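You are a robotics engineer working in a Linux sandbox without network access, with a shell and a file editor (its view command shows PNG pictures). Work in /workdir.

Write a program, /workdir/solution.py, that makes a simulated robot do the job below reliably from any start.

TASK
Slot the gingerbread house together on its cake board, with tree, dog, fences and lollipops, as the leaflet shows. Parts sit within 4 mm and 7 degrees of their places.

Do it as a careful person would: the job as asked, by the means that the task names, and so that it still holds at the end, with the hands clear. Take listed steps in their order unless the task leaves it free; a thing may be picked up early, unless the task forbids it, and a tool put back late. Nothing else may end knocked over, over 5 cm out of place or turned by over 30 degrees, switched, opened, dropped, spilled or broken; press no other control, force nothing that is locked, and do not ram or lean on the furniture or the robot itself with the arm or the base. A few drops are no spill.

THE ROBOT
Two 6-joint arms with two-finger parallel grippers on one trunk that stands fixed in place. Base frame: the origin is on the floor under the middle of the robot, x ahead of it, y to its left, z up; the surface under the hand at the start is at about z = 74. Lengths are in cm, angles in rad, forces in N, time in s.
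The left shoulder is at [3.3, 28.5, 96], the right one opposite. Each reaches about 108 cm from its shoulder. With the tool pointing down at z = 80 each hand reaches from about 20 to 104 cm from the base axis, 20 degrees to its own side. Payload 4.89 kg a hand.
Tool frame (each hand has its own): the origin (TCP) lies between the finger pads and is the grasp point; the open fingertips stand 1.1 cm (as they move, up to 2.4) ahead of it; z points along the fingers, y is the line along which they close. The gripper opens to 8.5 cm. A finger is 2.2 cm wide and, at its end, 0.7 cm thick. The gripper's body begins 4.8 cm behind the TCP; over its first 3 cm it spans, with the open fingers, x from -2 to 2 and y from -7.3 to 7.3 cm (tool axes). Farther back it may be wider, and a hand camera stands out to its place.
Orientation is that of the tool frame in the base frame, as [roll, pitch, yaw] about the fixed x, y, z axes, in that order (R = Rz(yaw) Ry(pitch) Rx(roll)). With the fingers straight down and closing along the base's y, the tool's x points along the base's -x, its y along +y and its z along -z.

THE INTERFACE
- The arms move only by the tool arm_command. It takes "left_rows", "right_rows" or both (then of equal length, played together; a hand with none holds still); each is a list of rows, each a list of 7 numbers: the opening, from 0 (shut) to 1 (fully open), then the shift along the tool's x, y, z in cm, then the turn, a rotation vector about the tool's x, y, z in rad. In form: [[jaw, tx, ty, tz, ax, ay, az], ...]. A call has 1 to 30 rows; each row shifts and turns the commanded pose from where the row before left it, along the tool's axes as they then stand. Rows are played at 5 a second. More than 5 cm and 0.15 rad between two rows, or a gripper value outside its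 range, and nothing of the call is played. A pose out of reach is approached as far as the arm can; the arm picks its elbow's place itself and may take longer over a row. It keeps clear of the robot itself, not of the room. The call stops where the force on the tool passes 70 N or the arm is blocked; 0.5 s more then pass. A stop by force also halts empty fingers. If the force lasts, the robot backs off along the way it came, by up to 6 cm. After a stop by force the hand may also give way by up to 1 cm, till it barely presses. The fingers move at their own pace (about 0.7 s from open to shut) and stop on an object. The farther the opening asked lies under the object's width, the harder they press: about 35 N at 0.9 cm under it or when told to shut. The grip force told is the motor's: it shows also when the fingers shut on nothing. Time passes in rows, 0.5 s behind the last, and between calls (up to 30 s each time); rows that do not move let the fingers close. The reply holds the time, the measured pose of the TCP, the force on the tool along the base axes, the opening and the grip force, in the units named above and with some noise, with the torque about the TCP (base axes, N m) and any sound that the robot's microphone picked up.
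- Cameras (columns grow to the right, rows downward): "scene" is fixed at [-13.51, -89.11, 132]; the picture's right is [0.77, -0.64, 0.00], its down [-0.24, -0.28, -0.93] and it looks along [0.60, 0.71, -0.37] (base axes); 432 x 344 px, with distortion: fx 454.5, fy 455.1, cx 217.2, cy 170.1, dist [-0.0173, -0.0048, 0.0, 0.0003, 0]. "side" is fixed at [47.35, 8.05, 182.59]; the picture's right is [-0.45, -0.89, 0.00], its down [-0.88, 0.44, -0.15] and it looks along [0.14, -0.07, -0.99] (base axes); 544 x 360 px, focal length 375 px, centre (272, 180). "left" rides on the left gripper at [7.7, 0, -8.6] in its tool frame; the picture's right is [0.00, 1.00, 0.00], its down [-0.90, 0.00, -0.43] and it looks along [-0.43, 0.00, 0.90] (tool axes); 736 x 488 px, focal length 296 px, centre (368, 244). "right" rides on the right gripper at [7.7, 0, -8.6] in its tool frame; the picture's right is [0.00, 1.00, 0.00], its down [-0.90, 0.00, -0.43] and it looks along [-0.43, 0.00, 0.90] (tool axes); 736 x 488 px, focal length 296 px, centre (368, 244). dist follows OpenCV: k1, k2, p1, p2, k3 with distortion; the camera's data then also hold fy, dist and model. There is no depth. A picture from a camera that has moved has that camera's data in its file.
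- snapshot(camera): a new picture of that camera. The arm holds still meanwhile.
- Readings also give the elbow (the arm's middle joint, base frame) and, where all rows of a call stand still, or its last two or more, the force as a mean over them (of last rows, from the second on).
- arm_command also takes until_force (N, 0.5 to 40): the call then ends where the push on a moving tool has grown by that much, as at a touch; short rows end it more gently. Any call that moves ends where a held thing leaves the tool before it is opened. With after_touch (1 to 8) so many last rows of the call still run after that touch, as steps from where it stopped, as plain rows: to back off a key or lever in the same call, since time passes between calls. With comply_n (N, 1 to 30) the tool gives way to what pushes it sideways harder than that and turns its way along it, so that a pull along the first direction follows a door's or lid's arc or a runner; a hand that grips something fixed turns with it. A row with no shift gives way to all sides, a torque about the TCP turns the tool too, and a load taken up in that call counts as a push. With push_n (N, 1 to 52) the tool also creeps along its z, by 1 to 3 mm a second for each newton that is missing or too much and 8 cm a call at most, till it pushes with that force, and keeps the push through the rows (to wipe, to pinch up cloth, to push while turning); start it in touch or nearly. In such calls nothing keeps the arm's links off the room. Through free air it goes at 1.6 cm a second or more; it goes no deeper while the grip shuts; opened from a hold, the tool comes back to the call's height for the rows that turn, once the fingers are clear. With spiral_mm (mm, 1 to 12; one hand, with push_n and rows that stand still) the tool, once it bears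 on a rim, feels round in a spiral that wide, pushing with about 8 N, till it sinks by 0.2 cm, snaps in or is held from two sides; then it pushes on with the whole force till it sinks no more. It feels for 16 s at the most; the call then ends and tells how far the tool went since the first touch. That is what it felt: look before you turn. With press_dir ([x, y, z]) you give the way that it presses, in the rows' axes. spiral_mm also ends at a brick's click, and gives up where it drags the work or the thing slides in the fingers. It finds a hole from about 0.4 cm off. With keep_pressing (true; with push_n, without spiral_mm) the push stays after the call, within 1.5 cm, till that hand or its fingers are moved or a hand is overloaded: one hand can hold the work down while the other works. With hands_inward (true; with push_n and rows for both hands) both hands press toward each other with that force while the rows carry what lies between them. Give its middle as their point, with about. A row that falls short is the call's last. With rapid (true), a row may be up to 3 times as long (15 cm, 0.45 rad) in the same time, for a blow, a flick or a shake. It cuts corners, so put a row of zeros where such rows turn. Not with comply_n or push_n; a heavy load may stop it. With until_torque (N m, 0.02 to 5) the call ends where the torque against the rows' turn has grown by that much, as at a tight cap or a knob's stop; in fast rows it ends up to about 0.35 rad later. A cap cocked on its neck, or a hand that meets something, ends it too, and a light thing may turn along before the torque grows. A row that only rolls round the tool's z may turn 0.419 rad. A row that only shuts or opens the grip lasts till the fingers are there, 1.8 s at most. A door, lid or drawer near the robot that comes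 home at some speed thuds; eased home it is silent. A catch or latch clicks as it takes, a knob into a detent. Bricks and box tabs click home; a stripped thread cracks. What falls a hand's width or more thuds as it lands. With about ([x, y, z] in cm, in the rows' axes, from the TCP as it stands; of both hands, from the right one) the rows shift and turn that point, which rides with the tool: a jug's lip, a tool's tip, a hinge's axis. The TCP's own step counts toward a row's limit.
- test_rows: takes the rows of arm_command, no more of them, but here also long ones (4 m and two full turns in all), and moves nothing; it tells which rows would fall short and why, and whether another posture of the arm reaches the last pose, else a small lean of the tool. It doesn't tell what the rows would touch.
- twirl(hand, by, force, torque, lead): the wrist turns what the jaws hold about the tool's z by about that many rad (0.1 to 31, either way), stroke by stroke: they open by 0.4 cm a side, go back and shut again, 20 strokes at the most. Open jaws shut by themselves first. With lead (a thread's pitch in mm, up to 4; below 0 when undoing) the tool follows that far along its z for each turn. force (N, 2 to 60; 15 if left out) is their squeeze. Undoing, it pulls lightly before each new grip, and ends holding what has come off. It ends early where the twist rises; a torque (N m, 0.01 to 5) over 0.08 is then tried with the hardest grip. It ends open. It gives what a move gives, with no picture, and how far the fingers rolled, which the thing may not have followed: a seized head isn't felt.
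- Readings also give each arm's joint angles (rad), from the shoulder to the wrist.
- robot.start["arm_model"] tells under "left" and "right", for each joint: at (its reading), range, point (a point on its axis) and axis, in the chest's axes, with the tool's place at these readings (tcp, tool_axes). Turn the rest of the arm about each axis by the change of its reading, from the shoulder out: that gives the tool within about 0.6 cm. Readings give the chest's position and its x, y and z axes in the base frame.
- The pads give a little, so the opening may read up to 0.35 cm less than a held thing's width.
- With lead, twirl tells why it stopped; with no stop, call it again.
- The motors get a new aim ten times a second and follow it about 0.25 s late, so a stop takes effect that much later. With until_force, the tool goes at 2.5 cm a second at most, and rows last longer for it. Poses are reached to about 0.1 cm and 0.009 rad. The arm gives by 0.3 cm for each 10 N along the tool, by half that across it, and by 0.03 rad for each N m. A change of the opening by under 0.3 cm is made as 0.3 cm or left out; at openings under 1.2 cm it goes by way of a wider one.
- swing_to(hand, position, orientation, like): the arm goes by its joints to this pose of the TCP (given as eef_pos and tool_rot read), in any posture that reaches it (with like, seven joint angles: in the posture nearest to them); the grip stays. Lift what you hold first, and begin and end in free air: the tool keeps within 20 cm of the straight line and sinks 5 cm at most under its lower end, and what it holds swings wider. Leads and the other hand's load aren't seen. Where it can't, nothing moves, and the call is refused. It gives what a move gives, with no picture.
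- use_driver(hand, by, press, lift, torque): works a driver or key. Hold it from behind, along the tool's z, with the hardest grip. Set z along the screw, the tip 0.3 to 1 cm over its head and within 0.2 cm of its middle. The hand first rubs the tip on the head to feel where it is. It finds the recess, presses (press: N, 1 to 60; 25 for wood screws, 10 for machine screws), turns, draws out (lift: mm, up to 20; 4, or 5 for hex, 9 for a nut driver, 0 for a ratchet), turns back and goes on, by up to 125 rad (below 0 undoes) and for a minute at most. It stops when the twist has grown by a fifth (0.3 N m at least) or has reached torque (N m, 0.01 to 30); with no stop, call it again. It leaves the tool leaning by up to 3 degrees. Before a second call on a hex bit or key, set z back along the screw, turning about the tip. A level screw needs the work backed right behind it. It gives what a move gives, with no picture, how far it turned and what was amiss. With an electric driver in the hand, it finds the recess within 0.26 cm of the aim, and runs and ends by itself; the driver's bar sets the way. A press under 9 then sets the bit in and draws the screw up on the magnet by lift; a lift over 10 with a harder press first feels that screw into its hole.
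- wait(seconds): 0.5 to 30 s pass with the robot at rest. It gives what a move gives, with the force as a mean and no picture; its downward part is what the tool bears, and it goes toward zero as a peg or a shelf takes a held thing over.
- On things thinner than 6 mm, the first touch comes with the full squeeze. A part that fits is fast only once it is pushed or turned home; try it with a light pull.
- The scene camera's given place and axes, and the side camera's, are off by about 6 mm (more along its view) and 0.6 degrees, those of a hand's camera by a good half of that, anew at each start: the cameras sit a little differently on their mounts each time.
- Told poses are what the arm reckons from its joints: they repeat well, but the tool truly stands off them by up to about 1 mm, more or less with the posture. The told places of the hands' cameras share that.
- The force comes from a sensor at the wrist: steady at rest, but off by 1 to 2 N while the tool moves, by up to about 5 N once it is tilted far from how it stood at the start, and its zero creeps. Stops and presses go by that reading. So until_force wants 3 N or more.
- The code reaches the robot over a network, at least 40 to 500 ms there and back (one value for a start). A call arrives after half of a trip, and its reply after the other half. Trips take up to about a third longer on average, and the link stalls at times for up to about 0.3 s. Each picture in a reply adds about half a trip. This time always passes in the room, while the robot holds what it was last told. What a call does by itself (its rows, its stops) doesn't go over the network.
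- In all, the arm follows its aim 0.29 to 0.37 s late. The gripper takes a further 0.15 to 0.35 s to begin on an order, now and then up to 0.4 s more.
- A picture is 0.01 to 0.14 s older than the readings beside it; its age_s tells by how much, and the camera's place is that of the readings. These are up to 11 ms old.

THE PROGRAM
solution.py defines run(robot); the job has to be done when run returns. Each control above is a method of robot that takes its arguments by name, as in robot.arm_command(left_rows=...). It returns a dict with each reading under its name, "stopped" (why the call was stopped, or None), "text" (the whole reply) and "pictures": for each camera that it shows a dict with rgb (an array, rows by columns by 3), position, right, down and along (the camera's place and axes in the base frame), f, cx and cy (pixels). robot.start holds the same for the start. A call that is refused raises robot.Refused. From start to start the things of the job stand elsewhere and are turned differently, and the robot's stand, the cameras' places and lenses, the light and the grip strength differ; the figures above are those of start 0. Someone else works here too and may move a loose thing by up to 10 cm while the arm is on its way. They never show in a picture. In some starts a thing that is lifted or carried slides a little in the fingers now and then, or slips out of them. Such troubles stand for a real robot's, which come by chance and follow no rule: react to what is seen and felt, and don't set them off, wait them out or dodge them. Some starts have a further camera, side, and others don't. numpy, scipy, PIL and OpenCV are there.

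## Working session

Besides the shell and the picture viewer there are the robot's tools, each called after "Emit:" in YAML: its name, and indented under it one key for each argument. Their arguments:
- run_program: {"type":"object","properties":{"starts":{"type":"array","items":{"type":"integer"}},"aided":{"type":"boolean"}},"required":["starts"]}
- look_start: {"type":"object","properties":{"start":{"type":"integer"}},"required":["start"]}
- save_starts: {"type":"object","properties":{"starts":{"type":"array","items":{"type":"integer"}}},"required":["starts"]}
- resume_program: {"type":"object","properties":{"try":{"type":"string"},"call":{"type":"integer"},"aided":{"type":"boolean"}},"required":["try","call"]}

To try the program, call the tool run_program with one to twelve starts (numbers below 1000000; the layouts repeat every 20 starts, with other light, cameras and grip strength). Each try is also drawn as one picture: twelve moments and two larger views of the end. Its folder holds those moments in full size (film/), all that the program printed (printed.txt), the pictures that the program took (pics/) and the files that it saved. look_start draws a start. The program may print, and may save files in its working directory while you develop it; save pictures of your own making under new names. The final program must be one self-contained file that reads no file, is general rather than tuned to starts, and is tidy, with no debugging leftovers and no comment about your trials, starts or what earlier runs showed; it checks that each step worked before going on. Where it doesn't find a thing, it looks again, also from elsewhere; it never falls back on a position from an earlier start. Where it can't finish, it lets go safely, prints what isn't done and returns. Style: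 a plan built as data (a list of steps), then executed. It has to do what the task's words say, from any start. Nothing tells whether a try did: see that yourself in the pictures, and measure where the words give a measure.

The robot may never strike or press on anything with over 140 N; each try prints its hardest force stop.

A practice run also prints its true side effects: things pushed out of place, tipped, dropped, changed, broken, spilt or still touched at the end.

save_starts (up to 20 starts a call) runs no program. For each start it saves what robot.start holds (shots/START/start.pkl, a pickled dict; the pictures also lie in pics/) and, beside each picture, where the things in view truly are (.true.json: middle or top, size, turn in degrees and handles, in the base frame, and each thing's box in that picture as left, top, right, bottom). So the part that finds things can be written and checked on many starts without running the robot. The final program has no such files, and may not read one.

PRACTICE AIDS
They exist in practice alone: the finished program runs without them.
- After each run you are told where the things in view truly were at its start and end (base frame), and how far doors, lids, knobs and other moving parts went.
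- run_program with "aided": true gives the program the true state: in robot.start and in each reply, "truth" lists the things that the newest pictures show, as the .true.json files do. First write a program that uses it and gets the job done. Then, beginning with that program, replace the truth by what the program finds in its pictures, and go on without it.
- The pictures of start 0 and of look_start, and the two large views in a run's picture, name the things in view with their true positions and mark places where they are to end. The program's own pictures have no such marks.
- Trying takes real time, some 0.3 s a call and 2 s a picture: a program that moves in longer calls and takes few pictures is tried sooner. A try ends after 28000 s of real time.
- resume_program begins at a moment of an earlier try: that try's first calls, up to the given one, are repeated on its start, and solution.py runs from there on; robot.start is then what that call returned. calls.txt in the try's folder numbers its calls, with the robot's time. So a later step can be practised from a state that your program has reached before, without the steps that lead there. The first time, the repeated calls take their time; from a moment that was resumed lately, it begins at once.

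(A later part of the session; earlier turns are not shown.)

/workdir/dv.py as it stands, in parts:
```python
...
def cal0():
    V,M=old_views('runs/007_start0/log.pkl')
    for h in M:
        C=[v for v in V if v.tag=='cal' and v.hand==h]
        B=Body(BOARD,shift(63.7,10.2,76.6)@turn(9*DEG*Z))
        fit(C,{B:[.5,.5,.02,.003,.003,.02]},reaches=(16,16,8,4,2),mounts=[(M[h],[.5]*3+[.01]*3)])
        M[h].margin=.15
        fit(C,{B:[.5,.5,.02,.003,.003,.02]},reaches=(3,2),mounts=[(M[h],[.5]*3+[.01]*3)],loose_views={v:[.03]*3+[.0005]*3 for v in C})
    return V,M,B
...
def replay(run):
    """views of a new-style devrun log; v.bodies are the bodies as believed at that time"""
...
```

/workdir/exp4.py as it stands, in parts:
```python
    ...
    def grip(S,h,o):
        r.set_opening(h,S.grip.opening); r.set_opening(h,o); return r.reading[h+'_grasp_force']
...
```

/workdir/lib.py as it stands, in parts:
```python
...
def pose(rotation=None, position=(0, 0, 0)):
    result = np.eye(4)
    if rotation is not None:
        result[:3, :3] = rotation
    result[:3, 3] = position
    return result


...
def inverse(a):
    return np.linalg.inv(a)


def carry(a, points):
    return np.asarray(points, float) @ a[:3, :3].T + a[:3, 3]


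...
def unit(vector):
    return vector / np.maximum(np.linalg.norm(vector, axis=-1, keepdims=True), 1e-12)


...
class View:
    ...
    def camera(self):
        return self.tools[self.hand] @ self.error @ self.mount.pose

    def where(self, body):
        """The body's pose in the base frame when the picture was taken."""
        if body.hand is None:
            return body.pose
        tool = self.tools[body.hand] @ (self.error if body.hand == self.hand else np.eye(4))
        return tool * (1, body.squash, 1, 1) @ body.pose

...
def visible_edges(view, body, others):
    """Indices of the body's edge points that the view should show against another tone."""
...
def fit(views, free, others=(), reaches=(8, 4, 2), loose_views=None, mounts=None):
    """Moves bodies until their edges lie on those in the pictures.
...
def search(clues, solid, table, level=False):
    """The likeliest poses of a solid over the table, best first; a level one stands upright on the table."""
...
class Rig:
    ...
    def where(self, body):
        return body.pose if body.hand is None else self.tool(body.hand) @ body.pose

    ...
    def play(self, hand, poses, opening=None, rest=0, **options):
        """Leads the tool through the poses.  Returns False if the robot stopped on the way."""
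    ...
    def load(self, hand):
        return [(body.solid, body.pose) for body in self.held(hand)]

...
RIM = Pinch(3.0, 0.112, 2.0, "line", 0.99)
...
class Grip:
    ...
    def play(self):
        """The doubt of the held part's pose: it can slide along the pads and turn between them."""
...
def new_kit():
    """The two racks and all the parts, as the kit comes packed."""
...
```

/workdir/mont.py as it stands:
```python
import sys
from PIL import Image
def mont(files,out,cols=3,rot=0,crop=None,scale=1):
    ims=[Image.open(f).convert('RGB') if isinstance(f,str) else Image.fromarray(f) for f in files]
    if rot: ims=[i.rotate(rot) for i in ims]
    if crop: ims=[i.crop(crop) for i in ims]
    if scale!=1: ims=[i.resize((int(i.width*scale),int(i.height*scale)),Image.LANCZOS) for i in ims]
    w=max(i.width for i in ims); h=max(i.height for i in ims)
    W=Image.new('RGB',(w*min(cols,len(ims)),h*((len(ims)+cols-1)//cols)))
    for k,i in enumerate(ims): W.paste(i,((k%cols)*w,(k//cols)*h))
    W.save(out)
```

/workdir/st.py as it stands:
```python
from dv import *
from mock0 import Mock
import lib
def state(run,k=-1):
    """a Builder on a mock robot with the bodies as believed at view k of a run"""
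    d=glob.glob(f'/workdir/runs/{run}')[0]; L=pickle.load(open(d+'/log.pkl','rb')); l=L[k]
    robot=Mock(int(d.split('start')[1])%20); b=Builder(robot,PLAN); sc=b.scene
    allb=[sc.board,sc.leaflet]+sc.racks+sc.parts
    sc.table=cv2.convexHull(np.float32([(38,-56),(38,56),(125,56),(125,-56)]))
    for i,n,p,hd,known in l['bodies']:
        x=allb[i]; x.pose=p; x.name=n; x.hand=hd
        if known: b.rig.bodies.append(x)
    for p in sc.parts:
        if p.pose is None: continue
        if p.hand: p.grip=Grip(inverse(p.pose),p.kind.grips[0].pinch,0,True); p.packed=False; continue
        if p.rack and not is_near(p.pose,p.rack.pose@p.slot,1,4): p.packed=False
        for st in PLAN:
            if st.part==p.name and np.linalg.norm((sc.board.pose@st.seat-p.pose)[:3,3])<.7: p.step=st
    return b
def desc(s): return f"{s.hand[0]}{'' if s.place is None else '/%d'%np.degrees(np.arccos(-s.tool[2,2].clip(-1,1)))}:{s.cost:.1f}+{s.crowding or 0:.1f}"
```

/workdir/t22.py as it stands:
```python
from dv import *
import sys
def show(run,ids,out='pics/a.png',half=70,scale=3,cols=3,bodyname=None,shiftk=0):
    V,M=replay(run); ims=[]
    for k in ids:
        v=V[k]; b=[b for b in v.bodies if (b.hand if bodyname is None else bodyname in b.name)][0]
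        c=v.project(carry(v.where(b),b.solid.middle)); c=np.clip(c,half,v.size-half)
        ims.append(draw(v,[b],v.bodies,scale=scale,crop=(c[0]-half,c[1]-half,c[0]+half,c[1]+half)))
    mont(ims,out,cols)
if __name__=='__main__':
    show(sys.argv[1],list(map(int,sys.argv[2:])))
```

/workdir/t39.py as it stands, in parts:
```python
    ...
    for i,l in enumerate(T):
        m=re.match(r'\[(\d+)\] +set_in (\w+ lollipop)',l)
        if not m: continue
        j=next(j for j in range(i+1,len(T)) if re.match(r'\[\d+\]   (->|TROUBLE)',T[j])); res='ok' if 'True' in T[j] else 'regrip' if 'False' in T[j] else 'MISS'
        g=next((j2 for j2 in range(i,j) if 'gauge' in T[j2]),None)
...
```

Emit:
resume_program:
  try: "039_start43"
  call: 1095
  aided: true

```text
start 43: the program ran to its end; ended at 3751 s after 107 calls; force stops 0; side effects: none; picture: runs/040_start43/film.png
truly, at the start (base frame, cm): cake board middle [61.8, 4.3, 75.3], turned -93.0 degrees; window gable middle [78.2, 34.6, 81.1], turned -94.0 degrees; door gable middle [73.2, 34.9, 81.1], turned -94.0 degrees; gingerbread wall middle [63.2, 35.6, 78.0], turned -94.0 degrees; gingerbread wall middle [68.2, 35.2, 78.0], turned -94.0 degrees; roof panel middle [50.8, 34.5, 75.3], turned 34.0 degrees; roof panel middle [51.6, -34.1, 75.3], turned -20.0 degrees; peppermint stick middle [69.5, -37.6, 74.7], turned 103.0 degrees; forked tree half middle [75.9, -21.3, 78.7], turned -92.0 degrees; pointed tree half middle [75.6, -29.1, 79.2], turned -92.0 degrees; gingerbread dog middle [71.8, -24.8, 77.8], turned -92.0 degrees; gingerbread fence middle [67.9, -21.0, 76.7], turned -92.0 degrees; gingerbread fence middle [67.6, -28.8, 76.7], turned -92.0 degrees; red lollipop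 middle [82.9, 3.1, 74.5], turned -58.0 degrees; yellow lollipop middle [85.8, -9.3, 74.5], turned 1.0 degrees; biscuit rack middle [71.7, -25.0, 75.0], turned -92.0 degrees
truly, at the end (base frame, cm): cake board middle [61.8, 4.3, 75.3], turned -93.0 degrees; window gable middle [68.3, -2.1, 81.8], turned 87.0 degrees; door gable middle [60.3, -1.7, 81.8], turned -93.0 degrees; gingerbread wall middle [64.6, 3.7, 80.1], turned 177.0 degrees; gingerbread wall middle [64.0, -7.5, 80.1], turned 177.0 degrees; roof panel middle [64.5, 2.5, 86.9], turned 87.0 degrees; roof panel middle [64.1, -6.3, 86.9], turned -93.0 degrees; peppermint stick middle [64.4, -1.9, 89.3], turned 87.0 degrees; forked tree half middle [67.5, 14.5, 79.4], turned -93.0 degrees; pointed tree half middle [67.6, 14.4, 81.3], turned -3.0 degrees; gingerbread dog middle [60.0, 12.0, 78.6], turned -92.0 degrees; gingerbread fence middle [53.9, 9.7, 77.5], turned -93.0 degrees; gingerbread fence middle [54.2, 16.5, 77.5], turned -92.0 degrees; red lollipop middle [53.9, 3.1, 78.9], turned 88.0 degrees; yellow lollipop middle [53.7, -5.7, 78.9], turned 87.0 degrees
undone []
```

```bash
cd /workdir; grep -E 'chain|approach|seq|bite|creep|TROUBLE|set_in' runs/040_start43/trace.txt | cut -c1-220
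```

```text
[5]  chain  r/53:w3.0:2.1+1.9 r/36:w3.0:1.4+0.0 cpu 3.0
[14]   seq 2.89>3.01/1.1 2.89>2.95/2.0
[14]   approach [0.36 0.  0.25]F[ 0.6 -1.8 -3.1] [0.07 0.03 0.01]F[ 0.4 -1.5 -3.1]
[16]  chain  r:w3.0:0.0+0.0 r/36:w3.0:1.4+0.0 cpu 0.2
[16]  set_in yellow lollipop
[28]    -> vs truth [ 0.15 -0.09 -0.04] tilt 1 bite 0.10
[28]  chain  r:w3.0:0.0+0.0 r/53:w3.0:2.1+0.6 l/44:w3.0:1.5+1.9 l/45:w3.0:1.5+0.0 cpu 4.7
[38]    -> vs truth [0.03 0.02 0.09] tilt 90 bite 0.42
[46]  chain  l/44:w3.0:1.5+1.9 l/45:w3.0:1.5+0.0 cpu 0.8
[52]   seq 2.89>2.95/1.4
[52]   approach [0.21 0.2 0.32]F[ 0.7 -0.7 1.3] [-0.05 -0.03 0.02]F[ 0.7 -0.5 1. ]
[54]  chain  l:w3.0:0.0+0.0 l/45:w3.0:1.5+0.0 cpu 0.2
[54]  set_in yellow lollipop
[65]    -> vs truth [-0.08  0.03 -0.01] tilt 0 bite 0.45
[79]   creep 0.18
[81]   creep 0.23
[83]   creep 0.22
```

```bash
cd /workdir; rm -f pics/a.png; cat > t40.py <<'E'
from st import *
from t22 import show
np.set_printoptions(precision=2,suppress=True,linewidth=200)
r='039_start43'; V,M=replay(r)
for ids in ((256,257,258,259),(266,267,268,269),(260,261,262)):
    b=state(r,ids[0]); p=b.scene.parts[12]; p.grip=replace(p.grip,pinch=RIM); p.squash=.99; q=p.pose; W=V[list(ids)]
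    print('tool',W[-1].tools['right'][:3,3],W[-1].tools['right'][:3,2])
    for sub in [[W[-1]]]+[[v,W[-1]] for v in W[:-1]]+[W]:
        p.pose=q; m=fit(sub,{p:p.grip.play()},b.rig.bodies,(12,8,4,2))[p]
        head=carry(p.pose,5.9*Z)-carry(q,5.9*Z); tip=p.pose[:3,3]-q[:3,3]
        print([v.number for v in sub],m.found,m.expected,'head',head@q[:3,:3],'tip',tip@q[:3,:3],'dir',unit(carry(inverse(sub[0].where(p)),sub[0].camera[:3,3])-4*Z))
show(r,[256,257,258,259,260,262],half=60,scale=3)
E
python3 t40.py
```

```text
tool [84.06  3.06 84.95] [ 0.5  -0.32 -0.81]
[259] 73 82 head [ 0.03  0.2  -0.08] tip [-0.02  0.18 -0.08] dir [-0.   -0.92  0.39]
[256, 259] 83 97 head [ 0.03  0.16 -0.07] tip [-0.02  0.16 -0.07] dir [-0.16 -0.31  0.94]
[257, 259] 101 114 head [ 0.03  0.22 -0.09] tip [-0.02  0.23 -0.09] dir [-0.66 -0.56  0.49]
[258, 259] 89 106 head [ 0.03  0.3  -0.12] tip [-0.02  0.22 -0.12] dir [-0.32 -0.18  0.93]
[256, 257, 258, 259] 124 153 head [ 0.03  0.24 -0.1 ] tip [-0.02  0.23 -0.1 ] dir [-0.16 -0.31  0.94]
tool [84.02  3.03 84.95] [ 0.5  -0.32 -0.81]
[269] 71 82 head [ 0.03  0.21 -0.1 ] tip [-0.03  0.19 -0.1 ] dir [-0.   -0.92  0.39]
[266, 269] 93 112 head [ 0.03  0.31 -0.14] tip [-0.02  0.32 -0.14] dir [-0.71 -0.51  0.49]
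[267, 269] 86 106 head [ 0.02  0.33 -0.15] tip [-0.03  0.24 -0.15] dir [-0.31 -0.2   0.93]
[268, 269] 81 96 head [ 0.03  0.17 -0.09] tip [-0.03  0.17 -0.09] dir [ 0.14 -0.32  0.94]
[266, 267, 268, 269] 109 151 head [ 0.03  0.3  -0.14] tip [-0.02  0.32 -0.14] dir [-0.71 -0.5   0.49]
tool [ 66.62 -45.01  79.18] [-0.81 -0.   -0.59]
[262] 73 82 head [-0.01  0.02  0.02] tip [-0.01 -0.04  0.02] dir [-0.   -0.92  0.39]
[260, 262] 107 141 head [ 0.01 -0.25  0.11] tip [-0.01 -0.52  0.12] dir [-0.33 -0.92 -0.2 ]
[261, 262] 103 143 head [ 0.   -0.27  0.16] tip [-0.01 -0.23  0.16] dir [-0.76 -0.49 -0.43]
[260, 261, 262] 160 209 head [ 0.   -0.27  0.16] tip [ 0.   -0.29  0.16] dir [-0.33 -0.93 -0.16]
```

View /workdir/pics/a.png

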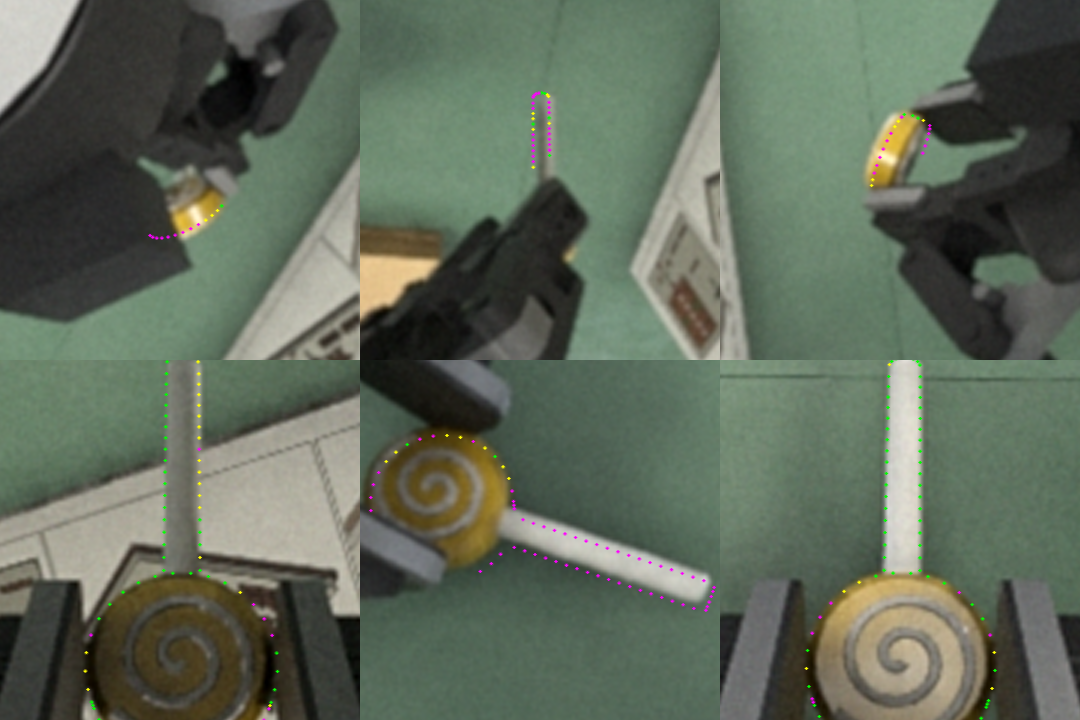

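```bash
cd /workdir; cat > t41.py <<'E'
from dv import *
import re,sys
for d in sorted(sum([glob.glob('runs/'+a) for a in sys.argv[1:]],[])):
    T=open(d+'/trace.txt').read().split('\n'); V,M=replay(d[5:]); L=pickle.load(open(d+'/log.pkl','rb'))
    for i,l in enumerate(T):
        m=re.match(r'\[(\d+)\] +set_in (\w+ lollipop)',l)
        if not m: continue
        j=next(j for j in range(i+1,len(T)) if re.match(r'\[\d+\]   (->|TROUBLE)',T[j])); res='ok' if 'True' in T[j] else 'regrip' if 'False' in T[j] else 'MISS'
        if res=='regrip': continue
        F=[re.search(r'fit (\[.*?\]) \w+ lollipop (\S+) \[(.*?)\]\[(.*?)\]',x) for x in T[i:j]]; F=[f for f in F if f]
        txt=''
        for f in (F[0],F[-1]):
            cnt=[]
            for k in eval(f.group(1))[:-1]:
                l=L[k]; racks,parts=new_kit(); v=V[k]; b=[b for b in v.bodies if b.hand][0]
                idx=visible_edges(v,b,v.bodies); t=b.solid.tones[idx]; cnt.append(f"{(t!='stem').sum()}+{(t=='stem').sum()}")
            txt+=f" | {' '.join(cnt):20s} d {f.group(3):18s}"
        print(d[9:],m.group(2)[:3],f'{res:4s}',txt,flush=True)
E
timeout 550 python3 t41.py '038*' '039*'
```

```text
start22 red ok    | 34+41 32+43 33+44    d -0.11 -0.11 -0.08  | 33+42 29+44          d  0.06 0.07 -0.05  
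start22 yel ok    | 33+43 32+43 31+33    d -0.09 -0.19 -0.01  | 31+42 30+35          d  0.03 0.21 -0.06  
start24 red ok    | 34+43 35+36 34+43    d  0.16 -0.22 -0.04  | 32+44 28+37          d -0.07 0.13 -0.01  
start24 yel MISS  | 38+44 33+35 31+43    d -0.08 -0.04 -0.07  | 31+42 31+33          d -0.02 0.08 -0.    
start24 yel MISS  | 34+44 28+44 34+35    d  0.1 -0.26 0.42    | 29+44 29+37          d -0.07 0.14 -0.11  
start24 yel ok    | 33+43 33+34 31+44    d  0.02 -0.04 0.28   | 30+44 34+37          d  0.  0.09 -0.01   
start28 red ok    | 33+41 31+44 31+31    d  0.01 0.12 -0.22   | 32+39 32+35          d  0.  -0.14 -0.01  
start28 yel ok    | 35+42 33+44 32+43    d -0.11 -0.11 0.14   | 32+42 31+33          d -0.01 0.02 -0.03  
start30 red ok    | 32+41 30+44 33+33    d -0.05 0.08 -0.01   | 33+44 33+37          d  0.  -0.01 -0.03  
start30 red ok    | 22+44 14+43 24+44    d  0.08 0.04 -0.05   | 20+44 13+17          d -0.09 0.04 -0.02  
start30 yel ok    | 31+44 16+24 13+43    d -0.1 -0.07 0.09    | 32+36 33+44          d -0.02 -0.02 0.02  
start30 yel ok    | 24+43 18+43 25+44    d -0.03 -0.05 -0.01  | 6+43 6+43            d -0.06 -0.08 0.01  
start32 red ok    | 34+43 32+44 32+34    d -0.06 -0.04 -0.08  | 31+44 28+36          d 0.02 0.05 0.01    
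start32 yel ok    | 33+43 33+44 31+32    d -0.09 0.03 0.09    | 27+37 28+40          d  0.05 -0.04 -0.03 
start33 red ok    | 31+44 28+22 8+29     d  0.02 -0.06 -0.07  | 33+37 30+36          d  0.  0.07 -0.     
start33 yel ok    | 32+43 31+33 24+43    d  0.02 -0.05 0.     | 29+36 24+10          d 0.01 0.03 0.      
start35 red ok    | 26+2 3+30 16+19      d -0.06 0.14 -0.14   | 31+35 31+42          d  0.  -0.05 0.01   
start35 yel ok    | 25+1 9+28 15+14      d -0.03 -0.23 -0.15  | 30+41 28+31          d -0.  0.02 0.01    
start39 red ok    | 34+44 33+35 29+44    d -0.03 0.21 -0.03   | 27+37 25+44          d  0.03 -0.06 0.04  
start39 yel ok    | 0+34                 d -0.04 0.15 0.15    | 19+5 8+30            d  0.02 -0.01 -0.03 
start40 red ok    | 34+43 35+34 32+43    d  0.03 -0.04 -0.13  | 33+35 30+44          d  0.01 -0.03 0.01  
start40 yel ok    | 33+44 33+43 29+20    d -0.05 0.14 -0.     | 32+36 30+35          d  0.05 -0.18 0.02  
start41 red ok    | 35+34 34+44 32+44    d -0.08 0.08 -0.11   | 31+35 29+42          d  0.  -0.02 -0.01  
start41 yel ok    | 32+40 28+29 30+34    d -0.05 -0.03 -0.08  | 32+41 28+37          d  0.01 0.01 -0.01  Traceback (most recent call last):
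  File "/workdir/t41.py", line 12, in <module>
    for f in (F[0],F[-1]):
              ~^^^
IndexError: list index out of range
```

```bash
cd /workdir && wc -l src/*.py && ls runs | tail -20 && cat build.py
```

```text
   286 src/a_geometry.py
   115 src/b_models.py
   387 src/c_vision.py
   420 src/d_motion.py
   189 src/e_kit.py
   396 src/f_scene.py
   293 src/g_planner.py
   379 src/h_builder.py
    41 src/i_plan.py
  2506 total
033_start9
034_start9
035_start9
036_start9
037_start9
038_start22
038_start24
038_start28
038_start30
038_start32
038_start33
038_start35
038_start39
039_start40
039_start41
039_start43
039_start45
039_start46
039_start47
040_start43
import glob,sys
def text(upto='z'):
    return ''.join(open(f).read() for f in sorted(glob.glob('/workdir/src/*.py')) if f.split('/')[-1][0]<=upto)
if __name__=='__main__':
    t=text()
    open('/workdir/lib.py','w').write(t)
    for extra in sys.argv[1:]: t+='\n\n'+open(extra).read()
    open('/workdir/solution.py','w').write(t)
```

```bash
cd /workdir && cat src/h_builder.py
```

```text
# --------------------------------------------------------------- building

ATTEMPTS = 16
TOUCH = 1.6
STRIDE = 0.3
STIFFNESS = 19.0
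USUAL_STRENGTH = 33.0
SAFE_UNDER = 0.08
LEAST_BITE = 0.22
MOST_CREEP = 0.8
TOLERANCE = (0.33, 5.5 * DEG)
ACROSS = [(0, y) for y in (0, 0.05, -0.05, 0.1, -0.1, 0.025, -0.025, 0.15, -0.15, 0.075, -0.075)]
AROUND = [(0, 0)] + [(r * np.cos(a), r * np.sin(a)) for r in (0.12, 0.25) for a in np.arange(5) * 0.8 * np.pi + 5 * r]


class Builder:
    """Carries out the steps of a plan and checks each."""

    def __init__(self, robot, plan):
        self.plan = plan
        self.rig = Rig(robot)
        self.scene = Scene(self.rig)
        self.planner = Planner(self.scene)
        self.doubts = self.unseen = 0
        self.strength = {}

    def undone(self):
        return [step for step in self.plan if not any(part.step is step for part in self.scene.parts)]

    def build(self):
        self.strength = {hand: self.rig.full_grip(hand) for hand in HANDS}
        self.scene.survey()
        for _ in range(3):
            for step in self.undone():
                self.carry_out(step)
            self.inspect()
            if not self.undone():
                break

    def carry_out(self, step):
        for _ in range(ATTEMPTS):
            try:
                part = self.part_for(step)
                if part.hand is None:
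                    self.pick_up(part, step)
                self.deliver(part, step)
                if part.step:
                    return self.check(part)
            except Trouble as trouble:
                print(f"{step.part}: {trouble}")
                self.recover(trouble)
        raise Trouble(f"the {step.part} can't be set in")

    def part_for(self, step):
        """Of two parts that are alike, the one that leaves the easier work in all."""
        free = [part for part in self.scene.parts if part.name == step.part and part.step is None]
        steps = [step] + [later for later in self.undone() if later.part == step.part and later is not step]

        def cost(parts):
            return sum(min(self.planner.chain(*pair)[0], 50) if self.scene.knows(pair[0]) else 50
                       for pair in zip(parts, steps))

        free = [part for part in free if part.hand] or free
        return free[0] if len(free) == 1 else min(itertools.permutations(free), key=cost)[0]

    @contextlib.contextmanager
    def trying(self, stance):
        """If what is done at a stance fails, others are preferred from then on."""
        try:
            yield
        except Trouble:
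            self.planner.failures.append(stance)
            raise

    # gripping

    def holds(self, part):
        """Whether a part is in the fingers: by their force or, where that is too small to tell, by sight."""
        rig, hand = self.rig, part.hand
        return rig.grip_force(hand) > 1.5 or not rig.slipped[hand] and self.scene.shows(rig.view(hand), part)

    def pinch(self, hand, pinch, opening):
        """Closes the fingers lightly.  They don't stop at just the same width each time, so a slack grip is made anew.

        Where they feel nothing they are ordered further, but not so far under their reading that they squeeze hard.
        """
        rig = self.rig
        idle, order = min(rig.grip_force(hand), 0.6), pinch.width - pinch.under
        wanted = pinch.force * min(self.strength[hand] / USUAL_STRENGTH, 1)
        for attempt in range(16):
            closed = rig.set_opening(hand, order)
            force = rig.grip_force(hand) - idle
            if closed and force > max(wanted * 0.94 ** attempt, 0.8):
                return True
            if force < 0.5 and attempt:
                order = np.clip(rig.opening(hand) - SAFE_UNDER, order - 0.04, order)
            rig.set_opening(hand, opening)
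        return False

    def grasp(self, hand, part, grip, goal, opening):
        """Feels its way to a grip from just behind it and closes the fingers; backs off again if that goes wrong."""
        rig, start = self.rig, self.rig.aim[hand]
        if not rig.line(hand, goal @ shift(0, 0, -0.4), 0.5, rest=4, until_force=4):
            rig.line(hand, start, 1.0)
            raise Trouble(f"the {hand} hand met something on its way to the {part.name}")
        zero = rig.force(hand)
        rig.line(hand, goal, 0.2, rest=5)
        push = (zero - rig.force(hand)) @ goal[:3, 2]
        if push > 1:
            away = -goal[:3, 2] * (1 if part.hand else Z)
            rig.line(hand, shift(min(0.1 + push / STIFFNESS, 0.4) * away) @ goal, 0.2, rest=3)
        if not self.pinch(hand, grip.pinch, opening):
            self.let_go(hand, opening)
            raise Trouble(f"the {hand} hand didn't get hold of the {part.name}")

    def let_go(self, hand, opening):
        rig = self.rig
        rig.set_opening(hand, opening)
        rig.line(hand, rig.aim[hand] @ BACK, 0.8)

    def pick_up(self, part, step):
        rig, scene = self.rig, self.scene
        scene.locate(part)
        _, chain = self.planner.course(part, step)
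        if chain is None:
            self.draw_clear(part)
            raise Trouble(f"no grip had room to take the {part.name} to its seat")
        stance, hand, grip = chain[0], chain[0].hand, chain[0].grip
        with self.trying(stance):
            rig.make_way(hand, [stance.tool, shift(stance.lift) @ stance.tool], stance.opening)
            rig.travel(hand, stance.tool @ BACK, stance.opening)
            view = rig.view(hand)
            if scene.has_moved([view], part):
                raise Trouble(f"the {part.name} isn't where it was")
            self.grasp(hand, part, grip, scene.sighted(view, part) @ grip.tool, stance.opening)
            part.take(hand, grip)
            if not rig.line(hand, shift(stance.lift) @ rig.aim[hand], 0.6, rest=2) or not self.holds(part):
                raise Trouble(f"the {part.name} didn't come up")

    def draw_clear(self, part):
        """Puts the shut fingers on a part that lies too close to something and draws it away from there."""
        rig = self.rig
        for hand, tool, way in filter(None, [self.planner.drag(part)]):
            rig.make_way(hand, [tool, shift(way) @ tool], 0)
            rig.travel(hand, tool @ BACK, 0.1)
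            rig.line(hand, tool @ shift(0, 0, -0.3), 0.5, rest=4, until_force=4)
            rig.play(hand, [], rest=6, push_n=4)
            rig.line(hand, shift(way) @ rig.aim[hand], 0.25, push_n=4)
            rig.line(hand, rig.aim[hand] @ BACK, 0.8)
            part.pose, part.packed = shift(way) @ part.pose, False

    def hand_over(self, part, giver, taker):
        rig = self.rig
        rig.travel(giver.hand, self.planner.meeting(part, giver, taker) @ giver.grip.tool)
        self.gauge(part, 2)
        if grips_clash(part.grip, taker.grip) == np.inf:
            raise Trouble(f"the {part.name} has slid in the fingers")
        rig.travel(taker.hand, rig.where(part) @ taker.grip.tool @ BACK, taker.grip.opening)
        place = self.scene.sighted(rig.view(taker.hand), part)
        self.grasp(taker.hand, part, taker.grip, place @ taker.grip.tool, taker.grip.opening)
        given = part.grip
        part.take(taker.hand, taker.grip)
        self.let_go(giver.hand, given.opening)
        rig.park(giver.hand)
        if not self.holds(part):
            raise Trouble(f"the {part.name} was lost between the hands")

    # setting down and setting in

    def deliver(self, part, step):
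        """Takes a held part to its seat, by way of the other hand if need be, or puts it down for another grip."""
        for _ in range(6):
            goal, chain = self.planner.course(part, step)
            if chain is None:
                return self.put_down(part)
            if chain[0].hand != chain[1].hand:
                self.hand_over(part, *chain[:2])
                continue
            with self.trying(chain[1]):
                if self.lay_down(part, chain[1]) if len(chain) == 4 else self.set_in(part, goal, chain[1]):
                    return
        raise Trouble(f"the {part.name} doesn't stay still in the fingers")

    def gauge(self, part, count):
        """Measures how a part sits in the fingers, by its hand's own picture and so many of the other hand."""
        self.scene.gauge(self.scene.looks_at(part, count) + [self.rig.view(part.hand)], part)

    def lay_down(self, part, stance):
        """Lays a held part on the table.  Returns False if it sits otherwise in the fingers than was thought."""
        rig, hand = self.rig, part.hand
        rig.travel(hand, shift(stance.lift) @ stance.tool)
        self.gauge(part, 2)
        if not is_near(part.grip.tool, stance.grip.tool, 1, 10 * DEG):
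            return False
        rig.make_way(hand, [stance.tool, stance.tool @ BACK], stance.opening)
        rig.line(hand, shift(0.15 * Z) @ stance.place @ part.grip.tool, 0.4, rest=2, until_force=3)
        part.leave(stance.place)
        self.let_go(hand, stance.opening)
        return True

    def set_in(self, part, step, stance):
        """Sets a held part in its seat.  Returns False if it sits otherwise in the fingers than was thought."""
        rig, scene, hand = self.rig, self.scene, part.hand
        holder, way = self.planner.holder(step), self.planner.way_in(step)
        seat = inverse(holder.pose) @ stance.place
        if part.kind.slight:
            rig.travel(hand, self.planner.showplace(part, stance))
            self.gauge(part, 3)
            part.grip = replace(part.grip, firm=part.bite() > LEAST_BITE)
            stances = self.planner.stances([part.grip], [stance.place], stance.lift, [hand])
            if not stances or not part.grip.firm or self.planner.crowding(part, stances[0]) == np.inf:
                return False
            stance = stances[0]
        rig.travel(hand, shift(stance.lift) @ stance.tool, ways=[way])
        views = scene.looks_at(part, 2, also=carry(stance.place, part.solid.middle * (1, 1, 0))) + [rig.view(hand)]
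        if scene.has_moved(views, holder, 0.8):
            raise Moved(holder)
        if not part.kind.slight:
            scene.gauge(views, part)
        scene.line_up(views, part, holder)
        goal = holder.pose @ seat @ part.grip.tool
        if not is_near(goal, stance.tool, 0.5, 4 * DEG):
            return False
        rig.make_way(hand, [goal, goal @ BACK], stance.opening)
        try:
            if part.kind.slight:
                self.plant(part, step, goal)
            else:
                self.lower(part, step, goal)
                self.confirm(part, holder.pose @ seat)
        except Trouble:
            rise = step.entry + 1 - (rig.aim[hand] - goal)[:3, 3] @ way
            rig.make_way(hand, [shift(rise * way) @ rig.aim[hand]], stance.opening)
            rig.line(hand, shift(rise * way) @ rig.aim[hand], 0.5, rest=2)
            raise
        rig.make_way(hand, [goal @ BACK], stance.opening)
        part.leave(holder.pose @ seat)
        part.step, part.packed = None if step.stopover else step, holder is part.rack
        self.let_go(hand, stance.opening)
        return True

    def confirm(self, part, seat):
        """Looks whether a part has gone home or has only slid in the fingers.

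        After two such doubts in a row it is let go all the same, for it shows better then.
        """
        corners = part.solid.outline if part.kind is not STICK_KIND else np.array([5 * Y, -5 * Y])
        self.doubts, grip = self.doubts + 1, part.grip
        for count in (1, 3):
            part.take(part.hand, grip)
            with contextlib.suppress(Trouble):
                self.gauge(part, count)
                off = np.linalg.norm(carry(self.rig.where(part), corners) - carry(seat, corners), axis=1).max()
                if off < 0.9 or self.doubts > 2:
                    self.doubts = 0
                    return
        raise Trouble(f"the {part.name} hasn't gone home")

    def lower(self, part, step, goal):
        """Lowers a part into its seat in short strides, and where it meets something tries a little to the side.

        The grip is so light that a part would slide in it before a moving hand felt the push; so the hand feels at rest.
        """
        rig, hand, way = self.rig, part.hand, self.planner.way_in(step)
        foot = carry(part.pose, part.solid.skin[part.solid.skin[:, 2] < 1])
        sideways = (goal @ part.pose)[:3, :2]
        level, zero = step.entry + 0.15, None
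        for offset in ACROSS if step.entry < 2 and not part.kind.loose else AROUND:
            order = rig.home_in(hand, shift(level * way + sideways @ offset) @ goal, way, foot)
            zero, top = rig.force(hand) if zero is None else zero, level
            for _ in range(int(level / STRIDE) + 8):
                rig.line(hand, shift((level - STRIDE - top) * way) @ order, 0.2, rest=4)
                push = rig.force(hand) - zero
                aside = push - push @ way * way
                if np.linalg.norm(aside) > max(TOUCH, 0.6 * push @ way):
                    order = shift(0.06 * unit(aside)) @ order
                elif push @ way > TOUCH or (level := level - STRIDE) < -0.2:
                    break
            if level < STRIDE + 0.05:
                return
            level += 0.1 * (level < step.entry)
        raise Trouble(f"the {part.name} doesn't go in")

    def plant(self, part, step, goal):
        """Lowers a slight part into its hole.  It would slide in the fingers almost unfelt, so it is watched as well.

        The more often it has missed the hole, the wider the aim is scattered.
        """
        rig, hand, way = self.rig, part.hand, self.planner.way_in(step)
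        scatter = self.scene.random.normal(size=3) * (1, 1, 0) * 0.025 * min(part.misses, 3)
        top = step.entry + 0.15
        order = rig.home_in(hand, shift(top * way + scatter) @ goal, way, part.pose[None, :3, 3])
        zero, first = rig.force(hand), rig.view(hand)
        for level in (step.entry - 0.25, step.entry - 0.55, 0.35):
            rig.line(hand, shift((level - top) * way) @ order, 0.2, rest=4)
            if (rig.force(hand) - zero) @ way > TOUCH or creep(first, rig.view(hand), part) > MOST_CREEP:
                part.misses += 1
                raise Trouble(f"the {part.name} has missed its hole")
        rig.line(hand, shift(-top * way) @ order, 0.2, rest=4)

    # checking

    def is_seated(self, views, part):
        """Whether the views show a part in its seat; None if they show too little of it."""
        match, place = self.scene.trial(views, part, 0.3)
        distance, (_, angle) = np.linalg.norm(carry(place, part.solid.middle) - part.middle), gap(place, part.pose)
        if match.expected < 25:
            return None
        return match.share > 0.45 and distance < TOLERANCE[0] and angle < TOLERANCE[1]

    def check(self, part, views=()):
        """Looks at a part that should be in its seat, from up to four sides; if it isn't, its step counts as undone."""
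        views = list(views)
        for count in (2, 3, 4):
            while len(views) < count and (view := self.scene.look_at(part, earlier=views)):
                views.append(view)
            self.scene.adjust(views, self.scene.board, 0.2)
            if self.is_seated(views, part):
                return
        part.step = None
        raise Trouble(f"the {part.name} isn't in its seat")

    def inspect(self):
        """Checks the finished work once more."""
        views = self.scene.looks_at(self.scene.board, 4)
        self.scene.adjust(views, self.scene.board, 0.2)
        for part in self.scene.riders(self.scene.board):
            if not self.is_seated(views, part):
                try:
                    self.check(part)
                except Trouble as trouble:
                    print(trouble)

    # mishaps

    def recover(self, trouble):
        """Takes note of what has slid, left the fingers or been moved, and puts down what can't be made out."""
        rig = self.rig
        self.unseen = (self.unseen + 1) * isinstance(trouble, Unseen)
        for part in self.scene.parts:
            if part.hand:
                rig.play(part.hand, [], rest=4)
                if not self.holds(part):
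                    print(f"the {part.name} has left the fingers")
                    part.leave(rig.where(part))
                    self.scene.forget(part)
                elif self.unseen > 1:
                    self.put_down(part)
                elif rig.slipped[part.hand]:
                    with contextlib.suppress(Trouble):
                        self.gauge(part, 2)
        if isinstance(trouble, Moved):
            with contextlib.suppress(Trouble):
                self.scene.hunt(trouble.body)

    def put_down(self, part):
        """Lowers a held part to a bare spot of the table and lets go of it there."""
        rig, hand = self.rig, part.hand
        for point, _ in self.planner.open_spots(part, 12):
            with contextlib.suppress(Trouble):
                rig.travel(hand, shift(point + 16 * Z) @ DOWN)
                break
        rig.line(hand, shift((TABLE - rig.tool(hand)[2, 3]) * Z) @ rig.aim[hand], 0.5, until_force=4)
        grip = part.grip
        part.leave(rig.where(part))
        self.let_go(hand, grip.opening)

    def finish(self):
        """Lets go of anything still held and takes the hands clear."""
        for part in self.scene.parts:
            with contextlib.suppress(Trouble):
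                if part.hand and self.scene.knows(part.rack):
                    self.deliver(part, Step(part.name, part.slot, RACK_DEPTH, stopover=part.rack))
            if part.hand:
                self.put_down(part)
        for hand in HANDS + HANDS[:1]:
            self.rig.park(hand)
```

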